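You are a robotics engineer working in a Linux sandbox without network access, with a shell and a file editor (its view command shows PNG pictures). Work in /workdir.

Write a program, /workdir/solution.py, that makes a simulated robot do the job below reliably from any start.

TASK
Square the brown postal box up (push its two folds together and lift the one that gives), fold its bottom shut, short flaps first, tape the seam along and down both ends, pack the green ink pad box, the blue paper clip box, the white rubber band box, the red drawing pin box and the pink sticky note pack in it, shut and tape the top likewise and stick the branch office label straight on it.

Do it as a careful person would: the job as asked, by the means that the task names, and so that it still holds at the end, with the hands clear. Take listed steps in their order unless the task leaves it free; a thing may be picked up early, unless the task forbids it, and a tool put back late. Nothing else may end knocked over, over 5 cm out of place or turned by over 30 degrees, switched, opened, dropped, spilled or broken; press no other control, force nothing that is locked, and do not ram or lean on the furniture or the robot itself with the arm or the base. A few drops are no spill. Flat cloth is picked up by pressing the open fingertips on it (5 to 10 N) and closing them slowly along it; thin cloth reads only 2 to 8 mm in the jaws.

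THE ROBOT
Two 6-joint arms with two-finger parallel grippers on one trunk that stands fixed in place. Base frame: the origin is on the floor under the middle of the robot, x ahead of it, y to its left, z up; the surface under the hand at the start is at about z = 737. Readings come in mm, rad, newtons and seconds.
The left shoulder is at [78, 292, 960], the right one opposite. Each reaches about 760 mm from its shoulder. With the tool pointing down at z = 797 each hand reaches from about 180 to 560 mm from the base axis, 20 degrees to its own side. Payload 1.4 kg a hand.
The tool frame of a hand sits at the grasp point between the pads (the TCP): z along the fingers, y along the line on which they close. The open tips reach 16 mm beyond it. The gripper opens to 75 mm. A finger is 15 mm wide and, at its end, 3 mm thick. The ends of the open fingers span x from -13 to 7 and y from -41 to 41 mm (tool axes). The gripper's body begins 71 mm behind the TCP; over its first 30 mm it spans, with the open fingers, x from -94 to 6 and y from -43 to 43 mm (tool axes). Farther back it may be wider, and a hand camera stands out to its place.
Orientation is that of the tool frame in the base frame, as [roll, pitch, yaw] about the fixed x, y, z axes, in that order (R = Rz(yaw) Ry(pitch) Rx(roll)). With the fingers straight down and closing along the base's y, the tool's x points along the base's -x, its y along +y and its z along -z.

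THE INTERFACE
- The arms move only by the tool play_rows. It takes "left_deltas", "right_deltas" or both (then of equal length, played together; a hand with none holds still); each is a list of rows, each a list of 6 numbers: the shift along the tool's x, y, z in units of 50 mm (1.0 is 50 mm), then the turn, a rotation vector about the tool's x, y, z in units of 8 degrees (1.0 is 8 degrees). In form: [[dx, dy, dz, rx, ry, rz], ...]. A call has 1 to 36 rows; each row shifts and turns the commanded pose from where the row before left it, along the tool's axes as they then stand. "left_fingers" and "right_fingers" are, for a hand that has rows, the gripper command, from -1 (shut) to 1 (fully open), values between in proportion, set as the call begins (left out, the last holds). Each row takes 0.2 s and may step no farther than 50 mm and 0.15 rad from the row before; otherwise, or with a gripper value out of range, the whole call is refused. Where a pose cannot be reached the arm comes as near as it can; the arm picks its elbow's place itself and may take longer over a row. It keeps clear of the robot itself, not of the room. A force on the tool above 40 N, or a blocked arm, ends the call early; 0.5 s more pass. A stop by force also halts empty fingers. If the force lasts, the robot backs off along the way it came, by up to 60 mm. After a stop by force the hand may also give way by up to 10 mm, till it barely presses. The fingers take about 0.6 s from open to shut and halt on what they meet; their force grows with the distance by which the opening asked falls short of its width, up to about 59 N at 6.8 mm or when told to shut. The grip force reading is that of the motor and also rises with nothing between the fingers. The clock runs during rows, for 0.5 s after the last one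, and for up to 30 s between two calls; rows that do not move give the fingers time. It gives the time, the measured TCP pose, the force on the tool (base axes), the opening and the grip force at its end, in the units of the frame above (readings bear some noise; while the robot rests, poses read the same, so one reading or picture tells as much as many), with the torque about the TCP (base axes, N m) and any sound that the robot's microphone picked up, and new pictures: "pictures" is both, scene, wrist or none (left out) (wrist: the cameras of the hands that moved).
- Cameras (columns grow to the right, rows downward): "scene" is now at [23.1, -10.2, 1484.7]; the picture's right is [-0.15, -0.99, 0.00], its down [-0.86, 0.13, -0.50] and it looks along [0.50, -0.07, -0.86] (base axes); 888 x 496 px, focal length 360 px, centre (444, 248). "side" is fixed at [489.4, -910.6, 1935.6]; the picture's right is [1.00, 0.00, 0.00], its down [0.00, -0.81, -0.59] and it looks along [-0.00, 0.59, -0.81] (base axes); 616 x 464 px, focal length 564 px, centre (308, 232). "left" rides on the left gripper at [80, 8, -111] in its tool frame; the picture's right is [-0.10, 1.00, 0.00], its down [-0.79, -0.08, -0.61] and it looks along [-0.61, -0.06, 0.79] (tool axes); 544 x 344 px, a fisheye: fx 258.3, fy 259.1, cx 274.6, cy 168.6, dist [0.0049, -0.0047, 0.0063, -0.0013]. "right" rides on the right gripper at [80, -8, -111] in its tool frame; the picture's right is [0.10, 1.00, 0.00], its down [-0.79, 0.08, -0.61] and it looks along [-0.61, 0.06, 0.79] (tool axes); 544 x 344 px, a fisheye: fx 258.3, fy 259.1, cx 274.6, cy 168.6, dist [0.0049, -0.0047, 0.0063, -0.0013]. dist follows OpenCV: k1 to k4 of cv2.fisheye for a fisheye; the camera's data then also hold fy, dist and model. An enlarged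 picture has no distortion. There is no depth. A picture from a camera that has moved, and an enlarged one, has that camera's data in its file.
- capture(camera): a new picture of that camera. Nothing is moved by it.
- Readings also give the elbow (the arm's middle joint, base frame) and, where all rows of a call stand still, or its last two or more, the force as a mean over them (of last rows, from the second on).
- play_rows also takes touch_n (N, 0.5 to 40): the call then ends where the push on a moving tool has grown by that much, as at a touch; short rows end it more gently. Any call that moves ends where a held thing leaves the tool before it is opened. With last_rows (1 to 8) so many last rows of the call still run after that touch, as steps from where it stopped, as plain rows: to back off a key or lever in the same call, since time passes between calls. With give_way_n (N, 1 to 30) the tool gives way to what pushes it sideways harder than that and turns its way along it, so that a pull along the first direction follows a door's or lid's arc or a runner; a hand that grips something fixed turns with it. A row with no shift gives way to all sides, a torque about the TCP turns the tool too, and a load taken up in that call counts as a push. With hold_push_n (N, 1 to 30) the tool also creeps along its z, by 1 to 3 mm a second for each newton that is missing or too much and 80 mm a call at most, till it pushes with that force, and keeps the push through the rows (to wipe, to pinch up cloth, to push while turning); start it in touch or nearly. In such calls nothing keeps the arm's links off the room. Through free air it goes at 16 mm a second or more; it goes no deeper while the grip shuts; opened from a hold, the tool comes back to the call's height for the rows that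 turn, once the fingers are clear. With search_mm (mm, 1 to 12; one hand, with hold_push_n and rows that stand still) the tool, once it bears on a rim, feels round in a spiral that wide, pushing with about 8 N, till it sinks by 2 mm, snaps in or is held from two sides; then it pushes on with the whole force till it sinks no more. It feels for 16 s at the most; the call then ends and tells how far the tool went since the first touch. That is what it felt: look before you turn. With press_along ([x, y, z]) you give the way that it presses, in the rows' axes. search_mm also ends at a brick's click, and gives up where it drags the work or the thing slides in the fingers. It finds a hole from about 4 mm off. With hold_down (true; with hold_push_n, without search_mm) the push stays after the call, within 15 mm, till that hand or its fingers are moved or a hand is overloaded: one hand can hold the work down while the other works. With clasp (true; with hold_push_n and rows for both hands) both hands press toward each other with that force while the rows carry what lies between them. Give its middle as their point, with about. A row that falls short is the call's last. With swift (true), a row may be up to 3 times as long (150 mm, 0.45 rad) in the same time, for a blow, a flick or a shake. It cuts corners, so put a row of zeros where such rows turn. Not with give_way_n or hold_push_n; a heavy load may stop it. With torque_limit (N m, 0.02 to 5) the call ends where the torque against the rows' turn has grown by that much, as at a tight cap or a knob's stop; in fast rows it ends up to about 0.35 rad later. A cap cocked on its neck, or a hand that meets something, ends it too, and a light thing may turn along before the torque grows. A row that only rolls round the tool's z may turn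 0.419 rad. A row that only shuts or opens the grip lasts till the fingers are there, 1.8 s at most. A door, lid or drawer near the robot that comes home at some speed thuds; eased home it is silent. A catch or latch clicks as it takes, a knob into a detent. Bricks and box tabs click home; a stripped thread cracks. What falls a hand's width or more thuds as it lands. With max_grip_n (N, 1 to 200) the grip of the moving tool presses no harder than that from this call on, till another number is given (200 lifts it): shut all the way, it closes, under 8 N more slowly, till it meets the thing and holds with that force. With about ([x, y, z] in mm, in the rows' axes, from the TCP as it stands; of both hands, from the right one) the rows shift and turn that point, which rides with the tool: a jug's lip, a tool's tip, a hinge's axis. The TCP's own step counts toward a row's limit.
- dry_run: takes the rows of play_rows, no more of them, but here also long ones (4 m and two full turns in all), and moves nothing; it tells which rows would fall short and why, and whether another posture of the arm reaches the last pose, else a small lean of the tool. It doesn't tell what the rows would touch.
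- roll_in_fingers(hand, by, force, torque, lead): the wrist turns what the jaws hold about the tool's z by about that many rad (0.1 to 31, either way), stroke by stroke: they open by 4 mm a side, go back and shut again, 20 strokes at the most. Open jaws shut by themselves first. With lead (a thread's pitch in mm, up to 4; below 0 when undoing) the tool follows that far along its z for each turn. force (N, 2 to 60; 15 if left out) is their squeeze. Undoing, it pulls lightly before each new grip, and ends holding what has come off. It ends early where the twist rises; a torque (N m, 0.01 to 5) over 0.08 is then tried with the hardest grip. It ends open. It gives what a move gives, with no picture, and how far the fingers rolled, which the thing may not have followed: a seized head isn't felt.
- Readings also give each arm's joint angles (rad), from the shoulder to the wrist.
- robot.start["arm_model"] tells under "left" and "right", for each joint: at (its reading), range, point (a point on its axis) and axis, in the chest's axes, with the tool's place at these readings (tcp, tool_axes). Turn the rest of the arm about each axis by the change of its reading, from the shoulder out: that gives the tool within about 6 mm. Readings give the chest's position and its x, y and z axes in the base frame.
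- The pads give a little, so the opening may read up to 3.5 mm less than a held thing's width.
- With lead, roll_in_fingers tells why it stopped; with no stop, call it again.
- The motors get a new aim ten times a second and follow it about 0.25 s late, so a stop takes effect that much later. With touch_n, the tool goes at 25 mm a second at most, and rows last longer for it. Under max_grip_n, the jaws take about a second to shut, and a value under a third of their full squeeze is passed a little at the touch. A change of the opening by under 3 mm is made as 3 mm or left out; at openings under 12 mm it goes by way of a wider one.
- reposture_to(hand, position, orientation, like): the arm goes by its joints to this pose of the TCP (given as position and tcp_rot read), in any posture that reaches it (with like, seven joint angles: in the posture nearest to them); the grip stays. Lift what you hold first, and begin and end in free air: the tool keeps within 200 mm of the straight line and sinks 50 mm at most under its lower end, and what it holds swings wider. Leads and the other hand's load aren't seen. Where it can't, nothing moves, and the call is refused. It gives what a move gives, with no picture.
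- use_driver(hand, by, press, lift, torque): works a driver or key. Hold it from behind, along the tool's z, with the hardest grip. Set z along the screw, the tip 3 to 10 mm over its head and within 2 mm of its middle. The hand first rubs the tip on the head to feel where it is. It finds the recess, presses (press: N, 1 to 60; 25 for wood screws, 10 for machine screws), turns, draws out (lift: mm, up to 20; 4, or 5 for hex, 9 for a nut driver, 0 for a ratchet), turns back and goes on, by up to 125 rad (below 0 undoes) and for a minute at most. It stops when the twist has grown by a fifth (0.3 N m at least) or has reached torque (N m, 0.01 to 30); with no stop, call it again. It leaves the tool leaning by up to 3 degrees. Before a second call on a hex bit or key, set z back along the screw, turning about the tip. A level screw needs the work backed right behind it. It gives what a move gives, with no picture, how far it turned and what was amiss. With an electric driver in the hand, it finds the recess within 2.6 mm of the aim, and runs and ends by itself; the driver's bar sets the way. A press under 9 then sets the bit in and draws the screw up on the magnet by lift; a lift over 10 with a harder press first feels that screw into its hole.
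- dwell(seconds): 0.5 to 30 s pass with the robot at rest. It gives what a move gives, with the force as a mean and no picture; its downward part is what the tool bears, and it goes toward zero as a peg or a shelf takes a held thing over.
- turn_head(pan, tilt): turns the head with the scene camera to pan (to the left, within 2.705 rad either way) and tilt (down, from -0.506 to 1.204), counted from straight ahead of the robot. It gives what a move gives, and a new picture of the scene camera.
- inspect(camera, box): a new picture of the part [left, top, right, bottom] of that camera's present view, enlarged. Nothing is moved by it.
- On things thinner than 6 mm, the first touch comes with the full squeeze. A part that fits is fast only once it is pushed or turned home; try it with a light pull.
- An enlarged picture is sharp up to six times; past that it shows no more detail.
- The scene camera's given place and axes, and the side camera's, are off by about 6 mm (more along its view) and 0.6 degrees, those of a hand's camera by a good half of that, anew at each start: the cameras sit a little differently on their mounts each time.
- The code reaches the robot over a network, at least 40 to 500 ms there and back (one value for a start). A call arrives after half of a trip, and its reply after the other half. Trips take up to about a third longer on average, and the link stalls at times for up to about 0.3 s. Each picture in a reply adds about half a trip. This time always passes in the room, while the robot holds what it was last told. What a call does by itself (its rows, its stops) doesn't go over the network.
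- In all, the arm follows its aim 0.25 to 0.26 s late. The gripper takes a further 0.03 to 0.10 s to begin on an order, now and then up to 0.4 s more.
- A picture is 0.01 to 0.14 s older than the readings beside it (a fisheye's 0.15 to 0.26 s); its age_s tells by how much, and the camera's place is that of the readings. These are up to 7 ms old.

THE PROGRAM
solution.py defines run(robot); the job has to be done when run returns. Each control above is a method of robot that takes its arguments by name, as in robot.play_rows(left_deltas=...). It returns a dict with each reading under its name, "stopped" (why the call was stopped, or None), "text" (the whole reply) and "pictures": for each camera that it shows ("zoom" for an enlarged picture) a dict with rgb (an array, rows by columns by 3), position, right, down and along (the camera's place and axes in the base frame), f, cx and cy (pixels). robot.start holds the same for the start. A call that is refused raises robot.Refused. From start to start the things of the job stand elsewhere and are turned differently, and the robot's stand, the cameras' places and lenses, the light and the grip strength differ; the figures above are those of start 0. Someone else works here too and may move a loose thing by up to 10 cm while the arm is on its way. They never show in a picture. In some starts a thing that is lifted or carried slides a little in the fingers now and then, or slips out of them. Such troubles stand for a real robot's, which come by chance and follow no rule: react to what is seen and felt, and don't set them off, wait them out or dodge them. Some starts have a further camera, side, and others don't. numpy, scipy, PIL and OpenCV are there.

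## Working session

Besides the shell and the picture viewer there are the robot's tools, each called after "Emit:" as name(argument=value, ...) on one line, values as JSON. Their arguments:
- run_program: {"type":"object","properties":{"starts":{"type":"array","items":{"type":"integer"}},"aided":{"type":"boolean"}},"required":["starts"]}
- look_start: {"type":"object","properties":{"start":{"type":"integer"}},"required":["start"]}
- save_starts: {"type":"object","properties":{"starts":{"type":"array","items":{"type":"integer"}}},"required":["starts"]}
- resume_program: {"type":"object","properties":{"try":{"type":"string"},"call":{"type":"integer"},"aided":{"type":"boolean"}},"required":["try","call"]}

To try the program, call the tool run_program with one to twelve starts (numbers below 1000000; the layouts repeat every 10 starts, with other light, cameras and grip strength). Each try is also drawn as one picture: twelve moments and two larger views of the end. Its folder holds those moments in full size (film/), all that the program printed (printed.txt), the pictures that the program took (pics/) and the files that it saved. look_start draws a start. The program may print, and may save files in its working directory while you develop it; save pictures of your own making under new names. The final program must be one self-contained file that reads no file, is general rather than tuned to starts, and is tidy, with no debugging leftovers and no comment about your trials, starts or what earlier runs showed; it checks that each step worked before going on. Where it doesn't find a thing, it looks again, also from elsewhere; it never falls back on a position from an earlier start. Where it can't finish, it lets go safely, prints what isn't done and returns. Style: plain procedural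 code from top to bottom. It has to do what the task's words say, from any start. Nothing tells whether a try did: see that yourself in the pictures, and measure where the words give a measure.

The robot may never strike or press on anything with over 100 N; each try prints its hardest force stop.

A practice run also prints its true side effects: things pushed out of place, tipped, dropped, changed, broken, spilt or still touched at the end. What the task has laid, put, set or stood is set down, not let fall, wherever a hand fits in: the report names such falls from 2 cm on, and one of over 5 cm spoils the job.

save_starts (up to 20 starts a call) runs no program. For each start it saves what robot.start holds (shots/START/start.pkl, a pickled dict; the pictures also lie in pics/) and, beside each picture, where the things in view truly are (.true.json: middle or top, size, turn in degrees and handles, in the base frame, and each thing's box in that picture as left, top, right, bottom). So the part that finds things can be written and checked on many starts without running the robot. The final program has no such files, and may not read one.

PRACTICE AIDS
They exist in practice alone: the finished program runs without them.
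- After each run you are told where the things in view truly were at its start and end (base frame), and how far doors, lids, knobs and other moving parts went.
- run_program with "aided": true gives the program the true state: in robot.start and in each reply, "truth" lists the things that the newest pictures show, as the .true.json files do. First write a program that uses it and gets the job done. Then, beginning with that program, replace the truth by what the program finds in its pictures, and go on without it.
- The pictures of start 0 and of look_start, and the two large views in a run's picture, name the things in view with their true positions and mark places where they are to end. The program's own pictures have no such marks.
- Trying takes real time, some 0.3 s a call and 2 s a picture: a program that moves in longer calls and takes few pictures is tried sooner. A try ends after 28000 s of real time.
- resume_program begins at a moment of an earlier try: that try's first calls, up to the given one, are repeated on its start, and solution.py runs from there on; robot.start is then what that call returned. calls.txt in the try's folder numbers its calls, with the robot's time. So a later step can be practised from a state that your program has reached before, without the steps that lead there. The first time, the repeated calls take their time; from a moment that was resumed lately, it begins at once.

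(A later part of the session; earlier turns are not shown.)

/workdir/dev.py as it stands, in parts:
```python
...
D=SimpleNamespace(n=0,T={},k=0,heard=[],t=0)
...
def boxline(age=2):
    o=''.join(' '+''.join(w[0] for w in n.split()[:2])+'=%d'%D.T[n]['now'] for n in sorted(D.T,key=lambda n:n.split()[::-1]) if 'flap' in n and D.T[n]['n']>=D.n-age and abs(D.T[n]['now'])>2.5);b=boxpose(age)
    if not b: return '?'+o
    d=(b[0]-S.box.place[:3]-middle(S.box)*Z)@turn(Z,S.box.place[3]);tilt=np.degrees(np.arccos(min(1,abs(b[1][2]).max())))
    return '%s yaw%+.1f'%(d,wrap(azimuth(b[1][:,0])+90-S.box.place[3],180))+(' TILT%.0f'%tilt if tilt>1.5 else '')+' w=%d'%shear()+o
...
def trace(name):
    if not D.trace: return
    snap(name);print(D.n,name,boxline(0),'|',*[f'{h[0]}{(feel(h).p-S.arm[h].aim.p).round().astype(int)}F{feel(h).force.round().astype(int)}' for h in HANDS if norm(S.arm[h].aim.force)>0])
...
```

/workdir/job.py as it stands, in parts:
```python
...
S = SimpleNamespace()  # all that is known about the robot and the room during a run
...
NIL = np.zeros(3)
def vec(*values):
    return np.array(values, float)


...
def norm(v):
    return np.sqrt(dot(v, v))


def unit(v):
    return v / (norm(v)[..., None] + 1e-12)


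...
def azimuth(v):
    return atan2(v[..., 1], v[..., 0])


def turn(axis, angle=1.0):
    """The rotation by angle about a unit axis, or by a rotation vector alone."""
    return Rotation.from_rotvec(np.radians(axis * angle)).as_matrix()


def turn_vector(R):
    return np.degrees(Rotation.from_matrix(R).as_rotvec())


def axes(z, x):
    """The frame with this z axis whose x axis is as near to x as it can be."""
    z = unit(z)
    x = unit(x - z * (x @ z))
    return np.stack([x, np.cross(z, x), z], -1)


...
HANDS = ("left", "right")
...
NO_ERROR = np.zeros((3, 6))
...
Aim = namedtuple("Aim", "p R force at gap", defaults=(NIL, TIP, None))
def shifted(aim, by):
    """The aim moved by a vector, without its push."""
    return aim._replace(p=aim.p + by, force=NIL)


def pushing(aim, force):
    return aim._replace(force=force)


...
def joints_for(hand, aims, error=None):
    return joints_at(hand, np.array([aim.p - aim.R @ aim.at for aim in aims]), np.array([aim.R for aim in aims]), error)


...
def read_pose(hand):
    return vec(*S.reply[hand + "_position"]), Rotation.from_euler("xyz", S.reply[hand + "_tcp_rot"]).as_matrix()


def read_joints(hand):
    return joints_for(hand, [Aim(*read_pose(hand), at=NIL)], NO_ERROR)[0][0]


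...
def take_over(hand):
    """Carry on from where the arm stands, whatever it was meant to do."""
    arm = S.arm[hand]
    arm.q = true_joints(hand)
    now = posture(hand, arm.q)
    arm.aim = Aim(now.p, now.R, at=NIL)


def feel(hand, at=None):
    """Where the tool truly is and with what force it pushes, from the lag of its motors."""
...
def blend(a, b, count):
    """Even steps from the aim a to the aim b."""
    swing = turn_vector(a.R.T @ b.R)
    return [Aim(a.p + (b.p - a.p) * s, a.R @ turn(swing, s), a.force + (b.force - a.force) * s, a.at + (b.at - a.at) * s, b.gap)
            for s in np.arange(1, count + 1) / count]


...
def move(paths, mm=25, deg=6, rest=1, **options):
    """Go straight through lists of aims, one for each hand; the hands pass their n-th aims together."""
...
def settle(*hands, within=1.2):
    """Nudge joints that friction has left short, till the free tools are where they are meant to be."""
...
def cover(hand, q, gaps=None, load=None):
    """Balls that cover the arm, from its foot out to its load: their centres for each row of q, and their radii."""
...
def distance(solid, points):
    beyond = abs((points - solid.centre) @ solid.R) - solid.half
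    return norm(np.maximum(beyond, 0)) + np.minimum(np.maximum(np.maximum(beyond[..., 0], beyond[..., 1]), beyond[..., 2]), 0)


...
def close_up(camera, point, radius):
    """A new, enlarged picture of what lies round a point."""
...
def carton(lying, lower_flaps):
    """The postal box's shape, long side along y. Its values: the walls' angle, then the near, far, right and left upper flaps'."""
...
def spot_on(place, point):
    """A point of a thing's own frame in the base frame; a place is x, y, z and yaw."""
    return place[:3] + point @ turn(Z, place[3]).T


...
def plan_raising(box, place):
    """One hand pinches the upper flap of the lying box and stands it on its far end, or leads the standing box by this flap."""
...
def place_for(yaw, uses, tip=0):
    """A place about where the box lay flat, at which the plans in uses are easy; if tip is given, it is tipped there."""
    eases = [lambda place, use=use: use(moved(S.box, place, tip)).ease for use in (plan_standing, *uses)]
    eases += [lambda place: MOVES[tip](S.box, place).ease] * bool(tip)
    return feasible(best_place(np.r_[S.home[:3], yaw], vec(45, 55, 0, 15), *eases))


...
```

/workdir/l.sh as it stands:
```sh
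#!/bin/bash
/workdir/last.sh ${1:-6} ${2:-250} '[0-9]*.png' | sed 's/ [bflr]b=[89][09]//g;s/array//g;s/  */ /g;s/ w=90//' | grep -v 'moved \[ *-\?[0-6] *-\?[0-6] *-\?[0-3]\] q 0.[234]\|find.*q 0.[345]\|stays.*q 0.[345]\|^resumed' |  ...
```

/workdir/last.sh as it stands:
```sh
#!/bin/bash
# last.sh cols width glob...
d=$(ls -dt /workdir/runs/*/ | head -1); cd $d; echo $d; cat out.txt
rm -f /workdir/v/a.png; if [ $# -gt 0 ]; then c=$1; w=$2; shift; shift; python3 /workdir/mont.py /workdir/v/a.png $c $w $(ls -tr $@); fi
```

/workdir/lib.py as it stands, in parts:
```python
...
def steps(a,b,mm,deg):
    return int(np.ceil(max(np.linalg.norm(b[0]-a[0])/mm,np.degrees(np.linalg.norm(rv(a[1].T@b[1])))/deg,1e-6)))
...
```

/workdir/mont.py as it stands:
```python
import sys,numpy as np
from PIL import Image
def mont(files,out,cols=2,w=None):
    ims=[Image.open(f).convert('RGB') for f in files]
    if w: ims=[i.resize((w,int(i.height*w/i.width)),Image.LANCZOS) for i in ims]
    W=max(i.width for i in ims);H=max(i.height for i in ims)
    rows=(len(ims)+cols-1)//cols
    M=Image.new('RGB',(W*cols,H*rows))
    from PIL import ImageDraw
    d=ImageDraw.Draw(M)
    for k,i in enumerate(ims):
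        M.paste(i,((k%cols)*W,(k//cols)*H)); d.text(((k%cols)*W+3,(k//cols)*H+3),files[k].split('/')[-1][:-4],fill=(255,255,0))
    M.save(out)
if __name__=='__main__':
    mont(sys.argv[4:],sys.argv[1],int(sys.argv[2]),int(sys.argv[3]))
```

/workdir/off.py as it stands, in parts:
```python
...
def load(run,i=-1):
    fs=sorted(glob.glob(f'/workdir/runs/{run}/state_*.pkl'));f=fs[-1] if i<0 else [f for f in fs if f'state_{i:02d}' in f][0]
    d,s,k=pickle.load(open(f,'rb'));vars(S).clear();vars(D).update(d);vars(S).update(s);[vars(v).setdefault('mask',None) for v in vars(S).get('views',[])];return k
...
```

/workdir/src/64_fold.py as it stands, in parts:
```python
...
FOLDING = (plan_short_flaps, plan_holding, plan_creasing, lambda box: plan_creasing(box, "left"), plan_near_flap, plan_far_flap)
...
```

```bash
cd /workdir && ./l.sh 4 310 | head -50
```

```text
/workdir/runs/072_start3/
== 1 square_up call 14 t 53.9
 box [497 147 -12 2 0 0 0 0] moved [ 0 -1 0] q 0.19 16 true [-2.5 -2.4 2.9] yaw-0.2 w=2
 box [497 146 -12 2 0 0 0 0] moved [ 0 -1 0] q 0.19 18 true [-2.9 -1.6 2.9] yaw+0.2 w=2
 rise [0.7 0.5]
 offset 0.7 span 365.2 [-0.7 10.2 0.2] [-1.1 5.5 0.4]
30 s [ 0.9 15.4 2.9] yaw-0.7 w=2 | l[-1 6 -1]F[-1 -9 -4] r[-1 9 0]F[1 8 3]
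 [([ 3. , 10. , 4.6]), ([ 0.5, -7.9, -0.4])] [ 2.3 11.1 -0.4]
32 s [ 0.7 15.1 2.6] yaw-0.7 w=2 | l[-1 7 -2]F[ -3 -16 -3] r[-1 8 -1]F[ 2 14 3]
 [([ 5.4, 17.9, 4.3]), ([ -2. , -14.3, -0.2])] [ 3.4 16.3 -0.6]
34 s [ 0.7 13.3 2.8] yaw-0.6 w=2 | l[-1 8 -3]F[ -4 -23 -2] r[-1 7 -2]F[ 3 19 5]
 [([ 3.9, 21.6, 4.5]), ([ -3. , -18.1, -1.1])] [ 4.5 21.5 -0.8]
36 s [-1.4 11.6 3.4] yaw-2.6 w=2 | l[ 3 14 -3]F[ -5 -24 -2] r[ -1 2 -12]F[ 3 19 7]
 [([ 0.1, 0.2, -0.9]), ([-0.5, -0.3, -1.1])] [ 4.5 21.5 -1.6]
38 s [-13.4 6.2 4.2] yaw-8.3 w=2 | l[ 2 10 -1]F[ -5 -23 -2] r[ -2 6 -20]F[ 2 15 12]
 [([-0.1, -0.3, 0.7]), ([-0.2, -0.8, -1.9])] [ 4.4 20.8 -2.1]
40 s [-17.6 6.7 4.1] yaw-10.6 w=2 | l[ 3 10 -1]F[ -4 -22 -3] r[ -6 1 -24]F[ 2 14 13]
 [([ 2.3, 0.4, -0.5]), ([-0.8, -0.2, -1.6])] [ 4.1 19.4 -2.4]
42 s [-14.8 10.9 2.9] yaw-8.7 w=2 | l[ 3 14 -2]F[ -4 -20 -3] r[-12 -8 -32]F[ 2 14 14]
 [([-0.7, -1.2, 0.4]), ([-1.4, 0. , -1.1])] [ 3.7 17.7 -2.9]
44 s [-13.6 11.2 2.8] yaw-8.6 w=2 | l[ 3 16 -3]F[ -3 -18 -2] r[-17 -20 -43]F[ 3 13 14]
 [([ 1.2, -2. , 1.4]), ([ 0.1, -0.4, -2.1])] [ 3.3 15.6 -3.7]
46 s [-11.9 12.9 2.8] yaw-7.8 w=2 | l[ 3 17 -3]F[ -3 -17 -3] r[-24 -33 -54]F[ 3 13 15]
 [([ 1.3, -2.8, 2.1]), ([-0.3, -0.7, -1.9])] [ 2.8 13.6 -4.6]
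48 s [-11.8 12.9 2.8] yaw-7.7 w=2 | l[ 4 17 -3]F[ -3 -17 -2] r[-25 -34 -54]F[ 3 13 15]
 [([ 0. , -3.1, 1.6]), ([ 1.3, -0.3, -2.4])] [ 2.8 13.6 -4.6]
 height 31.4 diagonal 368.0 span 400.4 [-24.9 -33.8 -54.4] [ 3.2 13.4 14.6]
50 s [-11.6 13.2 2.8] yaw-7.6 w=2 | l[ 4 18 -3]F[ -3 -19 -2] r[-23 -28 -44]F[ 3 15 13]
 [([ 1.3, -0.3, 1.7]), ([0.6, 1.6, 0.2])] [ 3.4 16.1 -3.5]
52 s [-11.5 13.1 2.8] yaw-7.7 w=2 | l[ 4 16 -3]F[ -4 -21 -2] r[-10 -15 -27]F[ 2 17 12]
 [([ 0.7, -1.3, -0.7]), ([0.9, 1. , 2.1])] [ 3.9 18.7 -2.5]
54 s [-11.7 12.6 3.5] yaw-7.7 w=2 | l[ 4 15 -3]F[ -5 -23 -2] r[ -5 -6 -17]F[ 2 18 9]
 [([ 1.5, 0.8, -0.8]), ([-0.7, 0.6, 1. ])] [ 4.3 20.6 -2.1]
56 s [-13.1 11.8 2.9] yaw-7.4 w=2 | l[ 2 14 -4]F[ -5 -24 -2] r[ -1 1 -13]F[ 3 18 7]
 [([ 1.6, 0.1, -1. ]), ([ 1.8, -0.2, 1.5])] [ 4.5 21.5 -2. ]
 box [543 199 -15 2 0 0 0 0] moved [46 52 -3] q 0.05 59 true [ 30.1 102.1 7.1] yaw-1.4 TILT2 w=2
60 TEXT ['right hand out of reach, approached as far as the arm can: row 8 (row 8: joint 4 at its end (1 is at the shoulder); short by 7.0 mm and 0.14
Trouble with squaring the box up: a move fell short (out of reach).
61 in square_up look_at_box look_from travel play play
62 trouble [ 29.7 102.1 7.2] yaw-1.3 TILT2 w=2 |
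ENOUGH Error
```

```bash
cd /workdir && cat > exp.py <<'E'
from dev import *
def setup(steps):
    D.patience=0;_play=job.play
    def play(paths,**o):
        n=len(paths.get('right',[]))
        if n>6 and norm(paths['right'][-1].force)>10 and 'left' in paths:
            for i in range(0,n,2):
                _play({h:a[i:i+2] for h,a in paths.items()},**o)
                print(D.n,[(S.arm[h].sent.p-read_pose(h)[0],norm(turn_vector(S.arm[h].sent.R.T@read_pose(h)[1])).round()) for h in HANDS])
                if i in(4,6): print(S.reply['text'].split('truth')[0][:1500])
                trace('s')
                if i==6: raise SystemError
        else: _play(paths,**o)
    job.play=play
    return steps[:2]
E
```

```text
(no output)
```

Emit:
resume_program(try="071_start3", call=14, aided=true)

```text
start 3: the program ran to its end; ended at 86 s after 19 calls; force stops 1, the hardest at 40 N; side effects: post carton is still touched; post carton back is still touched; picture: runs/073_start3/film.png
truly, at the start (base frame, mm): green ink pad box middle [517.0, 435.0, 769.0], turned -92.0 degrees; brown postal box inside top [455.0, 153.0, 828.0], turned -102.0 degrees; blue paper clip box middle [407.0, 438.0, 771.0], turned -92.0 degrees; white rubber band box middle [582.0, 343.0, 773.0], turned -92.0 degrees; red drawing pin box middle [400.0, 348.0, 772.0], turned -92.0 degrees; pink sticky note pack middle [488.0, 345.0, 774.0], turned -92.0 degrees; branch office label middle [406.0, -366.0, 825.0], turned -100.0 degrees; brown postal box back bottom flap middle [381.0, 16.0, 761.0], turned to 0.0 degrees (shut 90.0, open 0.0); brown postal box right bottom flap middle [377.0, -19.0, 754.0], turned to -0.0 degrees (shut 90.0, open 0.0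); brown postal box back wall middle [463.0, -2.0, 761.0], turned to 178.0 degrees (shut 90.0, open 0.0); brown postal box right wall middle [455.0, -36.0, 754.0], turned to 2.0 degrees (shut 90.0, open 0.0); brown postal box front bottom flap middle [412.0, 163.0, 752.0], turned to 0.0 degrees (shut 90.0, open 0.0); brown postal box left bottom flap middle [423.0, 196.0, 758.0], turned to 0.0 degrees (shut 90.0, open 0.0); brown postal box left wall middle [501.0, 179.0, 758.0], turned to 2.0 degrees (shut 90.0, open 0.0); brown postal box back top flap middle [545.0, -19.0, 761.0], turned to 0.0 degrees (shut 90.0, open 0.0); brown postal box right top flap middle [534.0, -52.0, 754.0], turned to -0.0 degrees (shut 90.0, open 0.0)
truly, at the end (base frame, mm): brown postal box middle [500.0, 160.0, 752.0], turned -103.0 degrees; green ink pad box middle [517.0, 435.0, 769.0], turned -92.0 degrees; brown postal box inside top [462.0, 168.0, 828.0], turned -103.0 degrees; blue paper clip box middle [407.0, 438.0, 771.0], turned -92.0 degrees; white rubber band box middle [582.0, 343.0, 773.0], turned -92.0 degrees; red drawing pin box middle [400.0, 348.0, 772.0], turned -92.0 degrees; pink sticky note pack middle [488.0, 345.0, 774.0], turned -92.0 degrees; branch office label middle [406.0, -366.0, 825.0], turned -100.0 degrees; brown postal box right wall middle [460.0, -21.0, 754.0], turned to 2.1 degrees (shut 90.0, open 0.0); brown postal box left wall middle [508.0, 194.0, 758.0], turned to 2.1 degrees (shut 90.0, open 0.0); brown postal box left bottom flap middle [430.0, 211.0, 758.0], turned to 0.0 degrees (shut 90.0, open 0.0); brown postal box right bottom flap middle [382.0, -3.0, 754.0], turned to -0.0 degrees (shut 90.0, open 0.0); goods board middle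 [494.0, 390.0, 754.0], turned -92.0 degrees; brown postal box back wall middle [468.0, 13.0, 761.0], turned to 177.9 degrees (shut 90.0, open 0.0); red tape gun middle [464.0, -211.0, 779.0], turned -3.0 degrees; brown postal box left top flap middle [586.0, 177.0, 758.0], turned to 0.0 degrees (shut 90.0, open 0.0)
truly, parts that move: brown postal box back bottom flap turns from 90 (shut) to 0 (open) degrees: 0 at the start, 0 to 0 on the way, 0 at the end; brown postal box right bottom flap turns from 90 (shut) to 0 (open) degrees: -0 at the start, -0 to -0 on the way, -0 at the end; brown postal box back wall turns from 90 (shut) to 0 (open) degrees: 178 at the start, 177.8 to 178 on the way, 177.9 at the end; brown postal box right wall turns from 90 (shut) to 0 (open) degrees: 2 at the start, 2 to 2.2 on the way, 2.1 at the end; brown postal box front bottom flap turns from 90 (shut) to 0 (open) degrees: 0 at the start, 0 to 0 on the way, 0 at the end; brown postal box left bottom flap turns from 90 (shut) to 0 (open) degrees: 0 at the start, 0 to 0 on the way, 0 at the end; brown postal box left wall turns from 90 (shut) to 0 (open) degrees: 2 at the start, 2 to 2.2 on the way, 2.1 at the end; brown postal box back top flap turns from 90 (shut) to 0 (open) degrees: 0 at the start, 0 to 0 on the way, 0 at the end
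```

```bash
cd /workdir && ./last.sh 4 310 '[0-9]*.png' | grep -v 'elbow\|chest\|gap\|grip_f\|head' | cut -c1-250 | tail -n +6
```

```text
   rise [0.7 0.4]
   offset 0.7 span 365.5 [-0.7  8.6  0.6] [1.  3.7 0.3]
28 [(array([-22.8, -40.1,  -1.5]), np.float64(9.0)), (array([18.7, 48.1, 38.7]), np.float64(14.0))]
29 s [ 0.5 14.1  2.9] yaw-0.8 w=2 | l[ 1  5 -1]F[-2 -8 -3] r[0 8 0]F[2 9 3]
30 [(array([-38.5, -72.7,  13.8]), np.float64(18.0)), (array([23.5, 73.9, 60.2]), np.float64(21.0))]
31 s [ 0.4 14.2  2.7] yaw-0.9 w=2 | l[ 1  6 -2]F[ -3 -16  -2] r[-1  7 -1]F[ 2 14  3]
32 STOPPED stopped in row 2 (left hand): the force on the tool passed its limit at 40 N (the readings are from after the stop); the commanded pose is now the measured one
Trouble with squaring the box up: a move fell short (stopped in row 2 (left hand): the force on the tool passed its limit at 40 N (the readings are from after the stop); the commanded pose is now the measured one).
32   in square_up folds_give move play play
33 trouble [ 0.7 13.   2.7] yaw-0.7 w=2 |
ENOUGH Error
```

```bash
cd /workdir && cat > exp.py <<'E'
from dev import *
def setup(steps):
    D.patience=0
    def fg(paths,offset):
      for tl,tr in((0,0),(20,0),(20,15)):
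        c={h:paths[h][1] for h in HANDS};u=unit(c['right'].force*vec(1,1,0));ax=np.cross(u,Z)
        c={'left':c['left']._replace(R=turn(ax,-tl)@c['left'].R),'right':c['right']._replace(R=turn(ax,tr)@c['right'].R,p=c['right'].p+offset*Z)}
        if tr: c={h:a._replace(p=a.p+12*u) for h,a in c.items()}
        if not tl:
            beside = shifted(paths["right"][0], (c["right"].p - paths["right"][0].p) * Z)
            move({"left": [shifted(c["left"], 2 * Z), pushing(c["left"], -3 * Z)], "right": [beside]}, mm=8)
        move({'left':[pushing(c['left'],-3*Z)],'right':[shifted(c['right'],NIL)]},mm=5)
        try:
          for f in (10,15,17,18,19,20,21,22,23,25,27):
            move({'left':[pushing(c['left'],-f*u-2*Z)],'right':[pushing(c['right'],f*u-1.5*Z)]})
            print(D.n,f,*[f"| {norm(S.arm[h].sent.p-read_pose(h)[0]):.0f}mm {norm(turn_vector(S.arm[h].sent.R.T@read_pose(h)[1])):.0f}deg {(joints_for(h,[S.arm[h].sent],NO_ERROR)[0][0]-read_joints(h))[3:5]} F{norm(vec(*S.reply[h+'_force'])):.0f}" for h in HANDS])
            if norm(vec(*S.reply['left_force']))<6: break
        except Failed: print(f)
        for h in HANDS: S.arm[h].sent=Aim(*read_pose(h),at=NIL);take_over(h)
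      raise SystemError
    job.folds_give=fg
    return steps[:2]
E
```

```text
(no output)
```

Emit:
resume_program(try="071_start3", call=14, aided=true)

```text
start 3: the program ran to its end; ended at 112 s after 36 calls; force stops 1, the hardest at 47 N; side effects: post carton is still touched; post carton right is still touched; post carton left is still touched; post gun is still touched; post notes is still touched; picture: runs/074_start3/film.png
truly, at the start (base frame, mm): green ink pad box middle [517.0, 435.0, 769.0], turned -92.0 degrees; brown postal box inside top [455.0, 153.0, 828.0], turned -102.0 degrees; blue paper clip box middle [407.0, 438.0, 771.0], turned -92.0 degrees; white rubber band box middle [582.0, 343.0, 773.0], turned -92.0 degrees; red drawing pin box middle [400.0, 348.0, 772.0], turned -92.0 degrees; pink sticky note pack middle [488.0, 345.0, 774.0], turned -92.0 degrees; branch office label middle [406.0, -366.0, 825.0], turned -100.0 degrees; brown postal box back bottom flap middle [381.0, 16.0, 761.0], turned to 0.0 degrees (shut 90.0, open 0.0); brown postal box right bottom flap middle [377.0, -19.0, 754.0], turned to -0.0 degrees (shut 90.0, open 0.0); brown postal box back wall middle [463.0, -2.0, 761.0], turned to 178.0 degrees (shut 90.0, open 0.0); brown postal box right wall middle [455.0, -36.0, 754.0], turned to 2.0 degrees (shut 90.0, open 0.0); brown postal box front bottom flap middle [412.0, 163.0, 752.0], turned to 0.0 degrees (shut 90.0, open 0.0); brown postal box left bottom flap middle [423.0, 196.0, 758.0], turned to 0.0 degrees (shut 90.0, open 0.0); brown postal box left wall middle [501.0, 179.0, 758.0], turned to 2.0 degrees (shut 90.0, open 0.0); brown postal box back top flap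 middle [545.0, -19.0, 761.0], turned to 0.0 degrees (shut 90.0, open 0.0); brown postal box right top flap middle [534.0, -52.0, 754.0], turned to -0.0 degrees (shut 90.0, open 0.0)
truly, at the end (base frame, mm): brown postal box middle [503.0, 164.0, 760.0], turned -102.0 degrees; green ink pad box middle [517.0, 435.0, 769.0], turned -92.0 degrees; brown postal box inside top [463.0, 166.0, 837.0], turned -102.0 degrees; blue paper clip box middle [407.0, 438.0, 771.0], turned -92.0 degrees; white rubber band box middle [584.0, 346.0, 773.0], turned -91.0 degrees; red drawing pin box middle [400.0, 348.0, 772.0], turned -92.0 degrees; pink sticky note pack middle [496.0, 365.0, 774.0], turned -92.0 degrees; branch office label middle [406.0, -366.0, 825.0], turned -100.0 degrees; brown postal box right wall middle [464.0, -17.0, 754.0], turned to 6.5 degrees (shut 90.0, open 0.0); brown postal box left wall middle [510.0, 197.0, 776.0], turned to 6.5 degrees (shut 90.0, open 0.0); brown postal box right bottom flap middle [386.0, 0.0, 754.0], turned to 0.1 degrees (shut 90.0, open 0.0); goods board middle [494.0, 390.0, 754.0], turned -92.0 degrees; brown postal box left bottom flap middle [432.0, 214.0, 776.0], turned to 0.0 degrees (shut 90.0, open 0.0); brown postal box back wall middle [471.0, 17.0, 769.0], turned to 173.5 degrees (shut 90.0, open 0.0); red tape gun middle [468.0, -207.0, 782.0], turned -4.0 degrees; brown postal box right top flap middle [542.0, -34.0, 754.0], turned to 0.1 degrees (shut 90.0, open 0.0)
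truly, parts that move: brown postal box back bottom flap turns from 90 (shut) to 0 (open) degrees: 0 at the start, 0 to 0 on the way, 0 at the end; brown postal box right bottom flap turns from 90 (shut) to 0 (open) degrees: -0 at the start, -0 to 0.1 on the way, 0.1 at the end; brown postal box back wall turns from 90 (shut) to 0 (open) degrees: 178 at the start, 169.6 to 178 on the way, 173.5 at the end; brown postal box right wall turns from 90 (shut) to 0 (open) degrees: 2 at the start, 2 to 10.4 on the way, 6.5 at the end; brown postal box front bottom flap turns from 90 (shut) to 0 (open) degrees: 0 at the start, 0 to 0 on the way, 0 at the end; brown postal box left bottom flap turns from 90 (shut) to 0 (open) degrees: 0 at the start, 0 to 0 on the way, 0 at the end; brown postal box left wall turns from 90 (shut) to 0 (open) degrees: 2 at the start, 2 to 10.3 on the way, 6.5 at the end; brown postal box back top flap turns from 90 (shut) to 0 (open) degrees: 0 at the start, 0 to 0 on the way, 0 at the end
```

```bash
cd /workdir && ./last.sh | cut -c1-150 | tail -n +6
```

```text
   rise [0.9 0.4]
26 10 | 57mm 12deg [ 4.1 -8.4] F10 | 54mm 12deg [-6.7 -7.2] F9
27 15 | 82mm 18deg [  6.5 -12.9] F14 | 86mm 18deg [-10.6 -11.4] F13
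28 17 | 92mm 20deg [  7.4 -14.7] F19 | 99mm 21deg [-12.  -13.1] F15
29 18 | 97mm 21deg [  8.  -15.6] F19 | 105mm 22deg [-12.8 -14. ] F16
30 19 | 102mm 22deg [  8.3 -16.5] F18 | 112mm 24deg [-13.6 -14.8] F18
31 20 | 105mm 23deg [  9.  -17.2] F20 | 119mm 25deg [-14.4 -15.7] F17
32 21 | 109mm 24deg [  9.5 -18. ] F20 | 126mm 27deg [-15.4 -16.6] F19
33 22 | 114mm 25deg [ 10.  -18.9] F21 | 132mm 28deg [-16.1 -17.4] F19
34 23 | 119mm 26deg [ 10.3 -19.8] F21 | 138mm 29deg [-16.9 -18.4] F21
35 25 | 128mm 29deg [ 11.2 -21.6] F23 | 150mm 32deg [-18.4 -20. ] F23
36 27 | 137mm 31deg [ 12.2 -23.4] F24 | 163mm 35deg [-20.1 -21.7] F24
38 STOPPED stopped in row 4 (left hand): the force on the tool passed its limit at 47 N (the readings are from after the stop); the commanded pose is 
38 TEXT ['left hand out of reach, approached as far as the arm can: row 3 (row 3: joint 4 at its end (1 is at the shoulder); short by 7.0 mm and 0.035
10
40 10 | 36mm 8deg [ 1.1 -4.3] F15 | 38mm 10deg [-6.5 -7.5] F11
41 15 | 50mm 13deg [ 3.8 -7.3] F17 | 64mm 15deg [ -9.3 -10.9] F17
42 17 | 56mm 15deg [ 4.7 -8.4] F21 | 74mm 17deg [-10.4 -12.4] F18
43 18 | 60mm 16deg [ 5.3 -8.9] F18 | 79mm 18deg [-11.1 -13.1] F20
44 19 | 63mm 17deg [ 5.9 -9.5] F19 | 84mm 19deg [-11.7 -13.8] F20
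45 20 | 67mm 17deg [  5.1 -10.2] F20 | 89mm 20deg [-12.2 -14.5] F22
46 21 | 70mm 18deg [  6.  -10.6] F25 | 94mm 22deg [-12.9 -15.2] F22
47 22 | 73mm 19deg [  6.7 -11.2] F25 | 99mm 23deg [-13.4 -15.9] F23
48 23 | 76mm 20deg [  7.8 -11.8] F27 | 104mm 24deg [-14.1 -16.6] F23
49 25 | 84mm 22deg [  8.8 -13. ] F28 | 113mm 26deg [-15.2 -18. ] F26
50 27 | 90mm 24deg [  9.4 -14.1] F26 | 122mm 28deg [-16.3 -19. ] F27
ENOUGH Error
```

```bash
cd /workdir && cat > exp.py <<'E'
from dev import *
def setup(steps):
    D.patience=0
    def fg(paths,offset):
      c={h:paths[h][1] for h in HANDS};c['right']=c['right']._replace(p=c['right'].p+offset*Z)
      beside = shifted(paths["right"][0], (c["right"].p - paths["right"][0].p) * Z)
      move({"left": [shifted(c["left"], 2 * Z), pushing(c["left"], -3 * Z)], "right": [beside]}, mm=8)
      low={'left':pushing(c['left'],-3*Z),'right':pushing(c['right'],6*unit(c['right'].force))}
      move({'right':[shifted(c['right'],NIL)]},mm=5)
      for n,k,w in((6,6,0),(6,2,0),(6,2,1),(6,6,0),(6,2,1),(3,3,0),(12,12,0),(6,2,1)):
        move({h:[low[h]] for h in HANDS},mm=5);P={h:blend(low[h],c[h],n) for h in HANDS};o=[]
        try:
          for i in list(range(0,n,k))+[n-1,n-1]:
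            play({h:a[i:i+k] for h,a in P.items()});o.append([round(norm(vec(*S.reply[h+'_force']))) for h in HANDS])
            if w: close_up('scene',S.box.place[:3],200)
            if i>=n-2 and o[-1][0]<6:
                print(S.reply['text'][:400]);
                for h in HANDS: S.arm[h].sent=Aim(*read_pose(h),at=NIL);take_over(h)
                break
        except Failed: print(S.reply['text'][:600])
        print(D.n,n,k,w,o,boxline())
      raise SystemError
    job.folds_give=fg
    return steps[:2]
E
```

```text
(no output)
```

Emit:
resume_program(try="071_start3", call=14, aided=true)

```text
start 3: the program ran to its end; ended at 138 s after 64 calls; force stops 1, the hardest at 40 N; side effects: post carton is still touched; post carton back is still touched; picture: runs/075_start3/film.png
truly, at the start (base frame, mm): green ink pad box middle [517.0, 435.0, 769.0], turned -92.0 degrees; brown postal box inside top [455.0, 153.0, 828.0], turned -102.0 degrees; blue paper clip box middle [407.0, 438.0, 771.0], turned -92.0 degrees; white rubber band box middle [582.0, 343.0, 773.0], turned -92.0 degrees; red drawing pin box middle [400.0, 348.0, 772.0], turned -92.0 degrees; pink sticky note pack middle [488.0, 345.0, 774.0], turned -92.0 degrees; branch office label middle [406.0, -366.0, 825.0], turned -100.0 degrees; brown postal box back bottom flap middle [381.0, 16.0, 761.0], turned to 0.0 degrees (shut 90.0, open 0.0); brown postal box right bottom flap middle [377.0, -19.0, 754.0], turned to -0.0 degrees (shut 90.0, open 0.0); brown postal box back wall middle [463.0, -2.0, 761.0], turned to 178.0 degrees (shut 90.0, open 0.0); brown postal box right wall middle [455.0, -36.0, 754.0], turned to 2.0 degrees (shut 90.0,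 open 0.0); brown postal box front bottom flap middle [412.0, 163.0, 752.0], turned to 0.0 degrees (shut 90.0, open 0.0); brown postal box left bottom flap middle [423.0, 196.0, 758.0], turned to 0.0 degrees (shut 90.0, open 0.0); brown postal box left wall middle [501.0, 179.0, 758.0], turned to 2.0 degrees (shut 90.0, open 0.0); brown postal box back top flap middle [545.0, -19.0, 761.0], turned to 0.0 degrees (shut 90.0, open 0.0); brown postal box right top flap middle [534.0, -52.0, 754.0], turned to -0.0 degrees (shut 90.0, open 0.0)
truly, at the end (base frame, mm): brown postal box middle [500.0, 158.0, 752.0], turned -103.0 degrees; green ink pad box middle [517.0, 435.0, 769.0], turned -92.0 degrees; brown postal box inside top [462.0, 167.0, 828.0], turned -103.0 degrees; blue paper clip box middle [407.0, 438.0, 771.0], turned -92.0 degrees; white rubber band box middle [582.0, 343.0, 773.0], turned -92.0 degrees; red drawing pin box middle [400.0, 348.0, 772.0], turned -92.0 degrees; pink sticky note pack middle [488.0, 345.0, 774.0], turned -92.0 degrees; branch office label middle [406.0, -366.0, 825.0], turned -100.0 degrees; brown postal box right wall middle [460.0, -22.0, 755.0], turned to 2.2 degrees (shut 90.0, open 0.0); brown postal box left wall middle [508.0, 193.0, 759.0], turned to 2.2 degrees (shut 90.0, open 0.0); brown postal box left bottom flap middle [430.0, 210.0, 759.0], turned to 0.0 degrees (shut 90.0, open 0.0); brown postal box right bottom flap middle [382.0, -5.0, 755.0], turned to -0.0 degrees (shut 90.0, open 0.0); goods board middle [494.0, 390.0, 754.0], turned -92.0 degrees; brown postal box back wall middle [467.0, 12.0, 761.0], turned to 177.8 degrees (shut 90.0, open 0.0); red tape gun middle [464.0, -211.0, 779.0], turned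 -3.0 degrees; brown postal box left top flap middle [586.0, 175.0, 759.0], turned to 0.0 degrees (shut 90.0, open 0.0)
truly, parts that move: brown postal box back bottom flap turns from 90 (shut) to 0 (open) degrees: 0 at the start, 0 to 0 on the way, 0 at the end; brown postal box right bottom flap turns from 90 (shut) to 0 (open) degrees: -0 at the start, -0 to -0 on the way, -0 at the end; brown postal box back wall turns from 90 (shut) to 0 (open) degrees: 178 at the start, 177.6 to 178 on the way, 177.8 at the end; brown postal box right wall turns from 90 (shut) to 0 (open) degrees: 2 at the start, 2 to 2.4 on the way, 2.2 at the end; brown postal box front bottom flap turns from 90 (shut) to 0 (open) degrees: 0 at the start, 0 to 0 on the way, 0 at the end; brown postal box left bottom flap turns from 90 (shut) to 0 (open) degrees: 0 at the start, 0 to 0 on the way, 0 at the end; brown postal box left wall turns from 90 (shut) to 0 (open) degrees: 2 at the start, 2 to 2.4 on the way, 2.2 at the end; brown postal box back top flap turns from 90 (shut) to 0 (open) degrees: 0 at the start, 0 to 0 on the way, 0 at the end
```

```bash
cd /workdir && ./last.sh | grep -v 'elbow\|chest\|gap\|grip_f\|head\|joint\|_rot\|_posi\|moment'| cut -c1-200 | tail -n +6
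```

```text
   rise [0.7 0.5]
29 6 6 0 [[22, 19], [21, 20], [21, 20]] [-0.  11.   2.7] yaw-1.0 w=2
35 6 2 0 [[10, 8], [16, 13], [20, 19], [21, 20], [21, 20]] [-0.  11.   2.7] yaw-0.9 w=2
46 6 2 1 [[10, 8], [17, 13], [21, 19], [20, 20], [22, 19]] [-0.  10.8  2.7] yaw-0.9 w=2
50 6 6 0 [[21, 18], [20, 18], [20, 20]] [ 0.2 12.1  3.2] yaw-0.7 w=2
61 6 2 1 [[11, 9], [15, 13], [20, 19], [21, 20], [21, 20]] [-0.  12.2  2.7] yaw-0.6 w=2
65 3 3 0 [[21, 18], [21, 21], [21, 20]] [ 0.2 12.   2.7] yaw-0.7 w=2
67 STOPPED stopped in row 12 (left hand): the force on the tool passed its limit at 40 N (the readings are from after the stop); the commanded pose is now the measured one
time_s: 128.8
left_force: [0.3, 0.6, 1.6]
right_force: [0.3, -1.8, -0.2]
67 12 12 0 [] [ 1.1 12.1  3.2] yaw-0.7 w=2
78 6 2 1 [[8, 8], [15, 14], [21, 20], [21, 21], [22, 21]] [ 1.  11.9  3.3] yaw-0.8 w=2
ENOUGH Error
```

```bash
cd /workdir && cat > exp.py <<'E'
from dev import *
def setup(steps):
    D.patience=0
    def fg(paths,offset):
      c={h:paths[h][1] for h in HANDS};c['right']=c['right']._replace(p=c['right'].p+offset*Z);u=unit(c['right'].force*vec(1,1,0))
      beside = shifted(paths["right"][0], (c["right"].p - paths["right"][0].p) * Z)
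      move({"left": [shifted(c["left"], 2 * Z), pushing(c["left"], -3 * Z)], "right": [beside]}, mm=8)
      move({'right':[shifted(c['right'],NIL)]},mm=5)
      for f,up,dn in((23,0,2),(23,2.5,0),(18,0,2)):
        o=[]
        for rep in range(10):
          if rep==0 or o[-1] in('STOP','silent'):
            move({'left':[shifted(c['left'],up*Z+10*u)],'right':[shifted(c['right'],-14*u)]},mm=5);settle(*HANDS,within=.6);print(feel('left').p-c['left'].p,end='')
          low={'left':pushing(shifted(c['left'],up*Z),-8*u-dn*Z),'right':pushing(c['right'],8*u-.8*Z)}
          hi={'left':pushing(low['left'],-f*u-dn*Z),'right':pushing(c['right'],f*u-1*Z)}
          try:
            move({h:[low[h]] for h in HANDS},mm=5)
            play({h:blend(low[h],hi[h],12)+[hi[h]]*4 for h in HANDS});o.append(round(norm(vec(*S.reply['left_force']))))
            if o[-1]<6:
                o[-1]='silent'
                for h in HANDS: S.arm[h].sent=Aim(*read_pose(h),at=NIL);take_over(h)
          except Failed: o.append('STOP')
        print(D.n,f,up,o,feel('left').p-c['left'].p);trace('x')
      raise SystemError
    job.folds_give=fg
    return steps[:2]
E
```

```text
(no output)
```

Emit:
resume_program(try="071_start3", call=14, aided=true)

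```text
start 3: the program ran to its end; ended at 574 s after 193 calls; force stops 0; side effects: none; picture: runs/076_start3/film.png
truly, at the start (base frame, mm): green ink pad box middle [517.0, 435.0, 769.0], turned -92.0 degrees; brown postal box inside top [455.0, 153.0, 828.0], turned -102.0 degrees; blue paper clip box middle [407.0, 438.0, 771.0], turned -92.0 degrees; white rubber band box middle [582.0, 343.0, 773.0], turned -92.0 degrees; red drawing pin box middle [400.0, 348.0, 772.0], turned -92.0 degrees; pink sticky note pack middle [488.0, 345.0, 774.0], turned -92.0 degrees; branch office label middle [406.0, -366.0, 825.0], turned -100.0 degrees; brown postal box back bottom flap middle [381.0, 16.0, 761.0], turned to 0.0 degrees (shut 90.0, open 0.0); brown postal box right bottom flap middle [377.0, -19.0, 754.0], turned to -0.0 degrees (shut 90.0, open 0.0); brown postal box back wall middle [463.0, -2.0, 761.0], turned to 178.0 degrees (shut 90.0, open 0.0); brown postal box right wall middle [455.0, -36.0, 754.0], turned to 2.0 degrees (shut 90.0, open 0.0); brown postal box front bottom flap middle [412.0, 163.0, 752.0], turned to 0.0 degrees (shut 90.0, open 0.0); brown postal box left bottom flap middle [423.0, 196.0, 758.0], turned to 0.0 degrees (shut 90.0, open 0.0); brown postal box left wall middle [501.0, 179.0, 758.0], turned to 2.0 degrees (shut 90.0, open 0.0); brown postal box back top flap middle [545.0, -19.0, 761.0], turned to 0.0 degrees (shut 90.0, open 0.0); brown postal box right top flap middle [534.0, -52.0, 754.0], turned to -0.0 degrees (shut 90.0, open 0.0)
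truly, at the end (base frame, mm): brown postal box middle [499.0, 85.0, 752.0], turned -104.0 degrees; green ink pad box middle [517.0, 435.0, 769.0], turned -92.0 degrees; brown postal box inside top [461.0, 95.0, 828.0], turned -104.0 degrees; blue paper clip box middle [407.0, 438.0, 771.0], turned -92.0 degrees; white rubber band box middle [582.0, 343.0, 773.0], turned -92.0 degrees; red drawing pin box middle [400.0, 348.0, 772.0], turned -92.0 degrees; pink sticky note pack middle [489.0, 347.0, 774.0], turned -90.0 degrees; branch office label middle [406.0, -366.0, 825.0], turned -100.0 degrees; brown postal box left bottom flap middle [430.0, 139.0, 758.0], turned to 0.1 degrees (shut 90.0, open 0.0); brown postal box back wall middle [462.0, -60.0, 761.0], turned to 178.0 degrees (shut 90.0, open 0.0); brown postal box left wall middle [508.0, 119.0, 758.0], turned to 2.0 degrees (shut 90.0, open 0.0); brown postal box front bottom flap middle [418.0, 106.0, 752.0], turned to 0.0 degrees (shut 90.0, open 0.0); brown postal box back bottom flap middle [381.0, -40.0, 761.0], turned to 0.0 degrees (shut 90.0, open 0.0); brown postal box right wall middle [454.0, -94.0, 754.0], turned to 2.0 degrees (shut 90.0, open 0.0); brown postal box right bottom flap middle [376.0, -75.0, 754.0], turned to 0.1 degrees (shut 90.0, open 0.0); brown postal box back top flap middle [544.0, -80.0, 761.0], turned to 0.0 degrees (shut 90.0, open 0.0)
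truly, parts that move: brown postal box back bottom flap turns from 90 (shut) to 0 (open) degrees: 0 at the start, 0 to 0 on the way, 0 at the end; brown postal box right bottom flap turns from 90 (shut) to 0 (open) degrees: -0 at the start, -0 to 0.1 on the way, 0.1 at the end; brown postal box back wall turns from 90 (shut) to 0 (open) degrees: 178 at the start, 178 to 178 on the way, 178 at the end; brown postal box right wall turns from 90 (shut) to 0 (open) degrees: 2 at the start, 2 to 2 on the way, 2 at the end; brown postal box front bottom flap turns from 90 (shut) to 0 (open) degrees: 0 at the start, 0 to 0 on the way, 0 at the end; brown postal box left bottom flap turns from 90 (shut) to 0 (open) degrees: 0 at the start, 0 to 0.1 on the way, 0.1 at the end; brown postal box left wall turns from 90 (shut) to 0 (open) degrees: 2 at the start, 2 to 2 on the way, 2 at the end; brown postal box back top flap turns from 90 (shut) to 0 (open) degrees: 0 at the start, 0 to 0 on the way, 0 at the end
```

```bash
cd /workdir && ./last.sh | sed 's/the force on the tool passed its limit//;s/(the readings.*//'| cut -c1-200 | tail -n +6
```

```text
   rise [0.8 0.3]
[2.1 8.9 1.6][0.8 8.2 1.8][-0.8  8.6  1. ][0.  7.7 0.6][2.8 8.5 1.2][0.6 8.2 1.4][-3.1  8.3  0.5][1.6 7.7 0. ][-1.4  7.8 -0.3][-0.1  7.3 -1. ]84 23 0 ['silent', 'silent', 'silent', 'silent', 'silent',
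85 x [ -5.1 -64.5   2.8] yaw+7.9 w=2 |
[1.3 9.6 0. ][1.1 8.8 2.8][1.2 9.1 2.2][-0.3  7.9  4.2][0.8 7.8 2.5][-5.4  7.4  0.8][-0.   8.1  2.3][-1.   7.4  2.5][-3.8  8.4  0. ][-1.2  8.3  1.7]145 23 2.5 ['silent', 'silent', 'silent', 'silent', 
146 x [  7.4 -56.4   2.8] yaw+2.4 w=2 |
[2.1 9.9 0.8][2.4 7.9 0.2][4.3 8.8 3.3][2.6 8.9 3.3][1.3 8.8 3. ][1.5 7.  1.5][2.2 8.1 3.2][-1.8  8.2  0.4][1.  9.  1.3][0.6 8.5 2.5]206 18 0 ['silent', 'silent', 'silent', 'silent', 'silent', 'silent
207 x [ 14.7 -59.8   2.9] yaw-2.4 w=2 |
ENOUGH Error
```

```bash
cd /workdir && cat > t1.py <<'E'
from mock import *
d,s,i=pickle.load(open(glob.glob('runs/071_start6/state_02*')[0],'rb'));vars(S).update(s)
def room_to_card(box,hand,aims):
    quads=spot_on(box.place,carton(box.lying,box.lower_flaps)(box.angles[None])[0])
    slabs=[Solid(q.mean(0),axes(np.cross(q[1]-q[0],q[3]-q[0]),q[1]-q[0]),vec(norm(q[1]-q[0]),norm(q[3]-q[0]),4)/2) for q in quads]
    c,r=cover(hand,joints_for(hand,aims)[0],[a.gap for a in aims]);D_=np.array([distance(s,c)-r for s in slabs]);return D_.min().round(),np.unravel_index(D_.argmin(),D_.shape)
g=place_for(azimuth(S.home),FOLDING,90);P=plan_raising(S.box,g.choice);h=P.choice;a=P.paths[h];print(S.box.place,g.choice,P.ease,h,a[0].p,a[1].p,a[0].R.round(2),room_to_card(S.box,h,a[:2]))
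E
python3 t1.py; cat src/64_fold.py
```

```text
[461.6 -46.4 739.2   3.4] [421.4 -32.9 738.7   0. ] 13lreach@11 left [334.2 -21.7 907.2] [374.9 -70.5 893.5] [[ 0.7  0.3  0.6]
 [ 0.7  0.  -0.8]
 [-0.3  0.9 -0.2]] (np.float64(-1.0), (np.int64(7), np.int64(1), np.int64(37)))
# ---------------------------------------------------------------- folding the flaps
# Aims are in the box's frame, from the middle of its walls. A flap's angle is 0 when it stands and 90 when it is shut.

FORKING = ((90, 50, 15, 28), (92, 25, 22, 18), (97, 25, 42, 16), (97, 20, 62, 14), (97, 8, 62, 14))


def forking(hand, lean, short, gap=75, roll=15, depth=30):
    """Jaws astride the far flap and rolled with it; the inner fingertip bears on the short flap, depth from the far wall."""
    inward = SIDE[hand] * Y
    outside = sin(short) * Z - cos(short) * inward
    point = vec(76.7 - depth, 0, 41.5) - 111.7 * inward + np.interp(short, (20, 90), (60, 42)) * (cos(short) * Z + sin(short) * inward)
    tool = axes(cos(lean) * (sin(roll) * X - cos(roll) * Z) + sin(lean) * inward, -inward)
    return Aim(point + 5 * outside, tool, -outside * np.interp(short, (-5, 15, 90), (0, 5, 7)), vec(0, SIDE[hand] * (gap / 2 + 2), 16), gap)


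def pinching(hand, lean, roll, radius, along, gap, press=0):
    """Jaws round the far flap from its end."""
    inward, down = SIDE[hand] * Y, sin(roll) * X - cos(roll) * Z
    return Aim(vec(76.7, 0, 45.5) - along * inward - radius * down, axes(cos(lean) * down + sin(lean) * inward, down), -press * Z, TIP, gap)


def on_flap(side, angle, radius, along):
    """A point just outside the near (side -1) or far (side 1) long flap."""
    return vec(side * (76.7 - radius * sin(angle) + 6 * cos(angle)), along, 45.5 + radius * cos(angle) + 6 * sin(angle))


def closing_near(angle, heading, dip):
    slope, force = np.interp(angle, (10, 80, 90), (0, 70, 90)), np.interp(angle, (-10, 0, 10, 50, 90), (0, 5, 8, 8, 14))
    point = on_flap(-1, angle, np.interp(angle, (30, 90), (65, 50)), np.interp(angle, (40, 90), (50, 0)))
    return Aim(point, pointing(heading, dip), force * (cos(slope) * X - sin(slope) * Z), TIP, 0)


def closing_far(angle, heading, dip):
    slope, force = np.interp(angle, (30, 90), (35, 90)), np.interp(angle, (25, 60, 85, 90), (0, 7, 10, 15))
    point = on_flap(1, angle, np.interp(angle, (30, 90), (62, 42)), 85)
    return Aim(point, pointing(heading, dip), -force * (cos(slope) * X + sin(slope) * Z), vec(0, 39, 16), 75)


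def plan_on(box, hand, paths, touching=("box",)):
    """The easiest of one hand's paths, given from the middle of the box's walls."""
    return easiest(rate(paths_on(box.place + vec(0, 0, middle(box), 0), {hand: aims}), touching) for aims in paths)


def plan_creasing(box, pusher="right"):
    def path(hand, lean):
        if hand == pusher:
            aims = [forking(hand, lean, short, 40, 0, 142) for short in (-35, -5, 15, 35, 55, 75, 97)]
            back = [shifted(aim, 12 * Z) for aim in aims[4::-2]]
            return aims[:2] + [pushing(aim, aim.force + 2.5 * SIDE[hand] * Y) for aim in aims[2:]] + back
        grip = shifted(pinching(hand, lean - 4, 0, 48, 40, 44), -153 * X)
        return [shifted(grip, 55 * Z), grip] + [opened(grip, 0)] * 8
    squared = moved(box, np.r_[spot_on(box.place, 75 * (X - level(90 - box.angles[0]) * (1, -1, 0))), box.place[3]])
    return both(lambda hand: plan_on(squared, hand, (path(hand, lean) for lean in (64, 58, 53))))


def plan_short_flaps(box):
    def path(hand, lean):
        aims = [shifted(forking(hand, lean, short), 8 * Z) for short in (-26, 15)] + [forking(hand, lean, short) for short in (55, 75, 90)]
        return aims + [forking(hand, lean, *stage) for stage in FORKING]
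    return both(lambda hand: plan_on(box, hand, (path(hand, lean) for lean in (64, 58, 53))))


def plan_holding(box):
    """The left hand pinches the far flap where it has rolled it to, and later draws off its end."""
    def path(lean):
        letting_go = ((50, 28, 88), (38, 30, 95), (32, 32, 115), (32, 35, 145))
        return [pinching("left", lean, 60, 28, 86, gap, 4) for gap in (11, 0)] + [pinching("left", lean, *stage, 26) for stage in letting_go]
    return plan_on(box, "left", map(path, (80, 72, 64, 58)))


def plan_near_flap(box):
    styles = by_preference((50, 35, 65), (40, 30, 50))
    return plan_on(box, "right", ([closing_near(angle, *style) for angle in (-25, -10, 0, 10, 30, 50, 70, 80, 90)] for style in styles))


def plan_far_flap(box):
    def path(heading, dip):
        aims = [closing_far(angle, heading, dip) for angle in (10, 25, 45, 60, 75, 85, 90)]
        return [shifted(aims[0], 25 * Z)] + aims
    return plan_on(box, "left", (path(*style) for style in by_preference((-70, -60, -85), (40, 30, 48))))


FOLDING = (plan_short_flaps, plan_holding, plan_creasing, lambda box: plan_creasing(box, "left"), plan_near_flap, plan_far_flap)


def resisting(aim, pushes):
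    """An aim held against the level part of the other hand's pushes."""
    return [pushing(aim, aim.force - push.force * (X + Y)) for push in pushes]


def astray(*hands):
    """How far the hands are from their aims at the most."""
    return max(norm(feel(hand).p - S.arm[hand].aim.p) for hand in hands)


def crease_short_flap(pusher, holder):
    """Fold one short flap while the other hand holds the near long flap; the two fingertips also press the box square."""
    bring_box(azimuth(S.home), *FOLDING, enough=5 if pusher == "right" else -1)
    paths = approach(lambda: plan_creasing(S.box, pusher), (15, 8, 8, 50, 50))
    move({holder: paths[holder][1:2]}, mm=14)
    fingers(holder, 0, rows=5, max_grip_n=35)
    print("   gap", gap(holder))  # DEV
    for push in (paths[pusher][1:3], paths[pusher][3:4], paths[pusher][4:5], paths[pusher][5:7]):
        move({pusher: push, holder: resisting(paths[holder][2], push)}, mm=7, rest=2)
        trace("push")  # DEV
        folds = astray(pusher) < 20
        if not folds:
            break
    move({pusher: paths[pusher][7 if folds else -1:]}, mm=14)
    fingers(holder, 44)
    move({holder: paths[holder][:1]})
    if not folds:
        raise Failed("a short flap did not fold")
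    note_box(angles=vec(88, 0, 0, 48, 48 * (pusher == "left")))


def fold_flaps():
    """Fold the short flaps flat, bring the far flap over them to hold them, then crease both long flaps shut."""
    bring_box(azimuth(S.home), *FOLDING, enough=-1)
    paths = approach(lambda: plan_short_flaps(S.box), (8, 8, 8, 25, 25))
    place = S.box.place + vec(0, 0, middle(S.box), 0)
    move(part(paths, 1, 5), mm=9, rest=2)
    trace("short")  # DEV
    if astray(*HANDS) > 20:
        move({hand: aims[1::-1] for hand, aims in paths.items()})
        raise Failed("the short flaps did not go flat")
    move(part(paths, 5), mm=5, deg=5)
    trace("rolled")  # DEV
    note_box(angles=vec(90, 0, 60, 90, 90))
    # The left hand keeps hold of the far flap, so that the box stays put while the right one pushes the near flap.
    lean = np.degrees(np.arcsin(S.arm["right"].aim.R[:, 2] @ level(place[3] + 90)))
    holding = plan_holding(S.box).paths
    move(part(holding, 0, 2), mm=5, deg=3, rest=2)
    move(paths_on(place, {"right": [pinching("right", lean, 59, 20, along, 17) for along in (72, 145)]}), mm=18)
    trace("out")  # DEV
    near = feasible(plan_near_flap(S.box)).paths["right"]
    travel({"right": near[0]}, rest=0)
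    move({"right": near, "left": resisting(S.arm["left"].aim, near)}, mm=7)
    trace("near")  # DEV
    move(part(holding, 2), mm=18)
    note_box(angles=vec(90, 90, 30, 90, 90))
    trace("left out")  # DEV
    far = feasible(plan_far_flap(S.box)).paths["left"]
    travel({"left": far[0]}, rest=0)
    move({"left": far, "right": resisting(near[-1], far)}, mm=7)
    trace("far")  # DEV
    shut = all(abs(feel(hand).p[2] - S.arm[hand].aim.p[2]) < 10 for hand in HANDS)
    move({hand: [shifted(S.arm[hand].aim, rise * Z) for rise in (0, 75)] for hand in HANDS}, mm=10)
    note_box(angles=vec(90, 52, 52, 90, 90))
    trace("free")  # DEV
    look_at_box(vec(5, 50, 50, 0, 0))
    if not shut or min(S.box.angles[1:3]) < 30:
        raise Failed("the long flaps did not go down")
```

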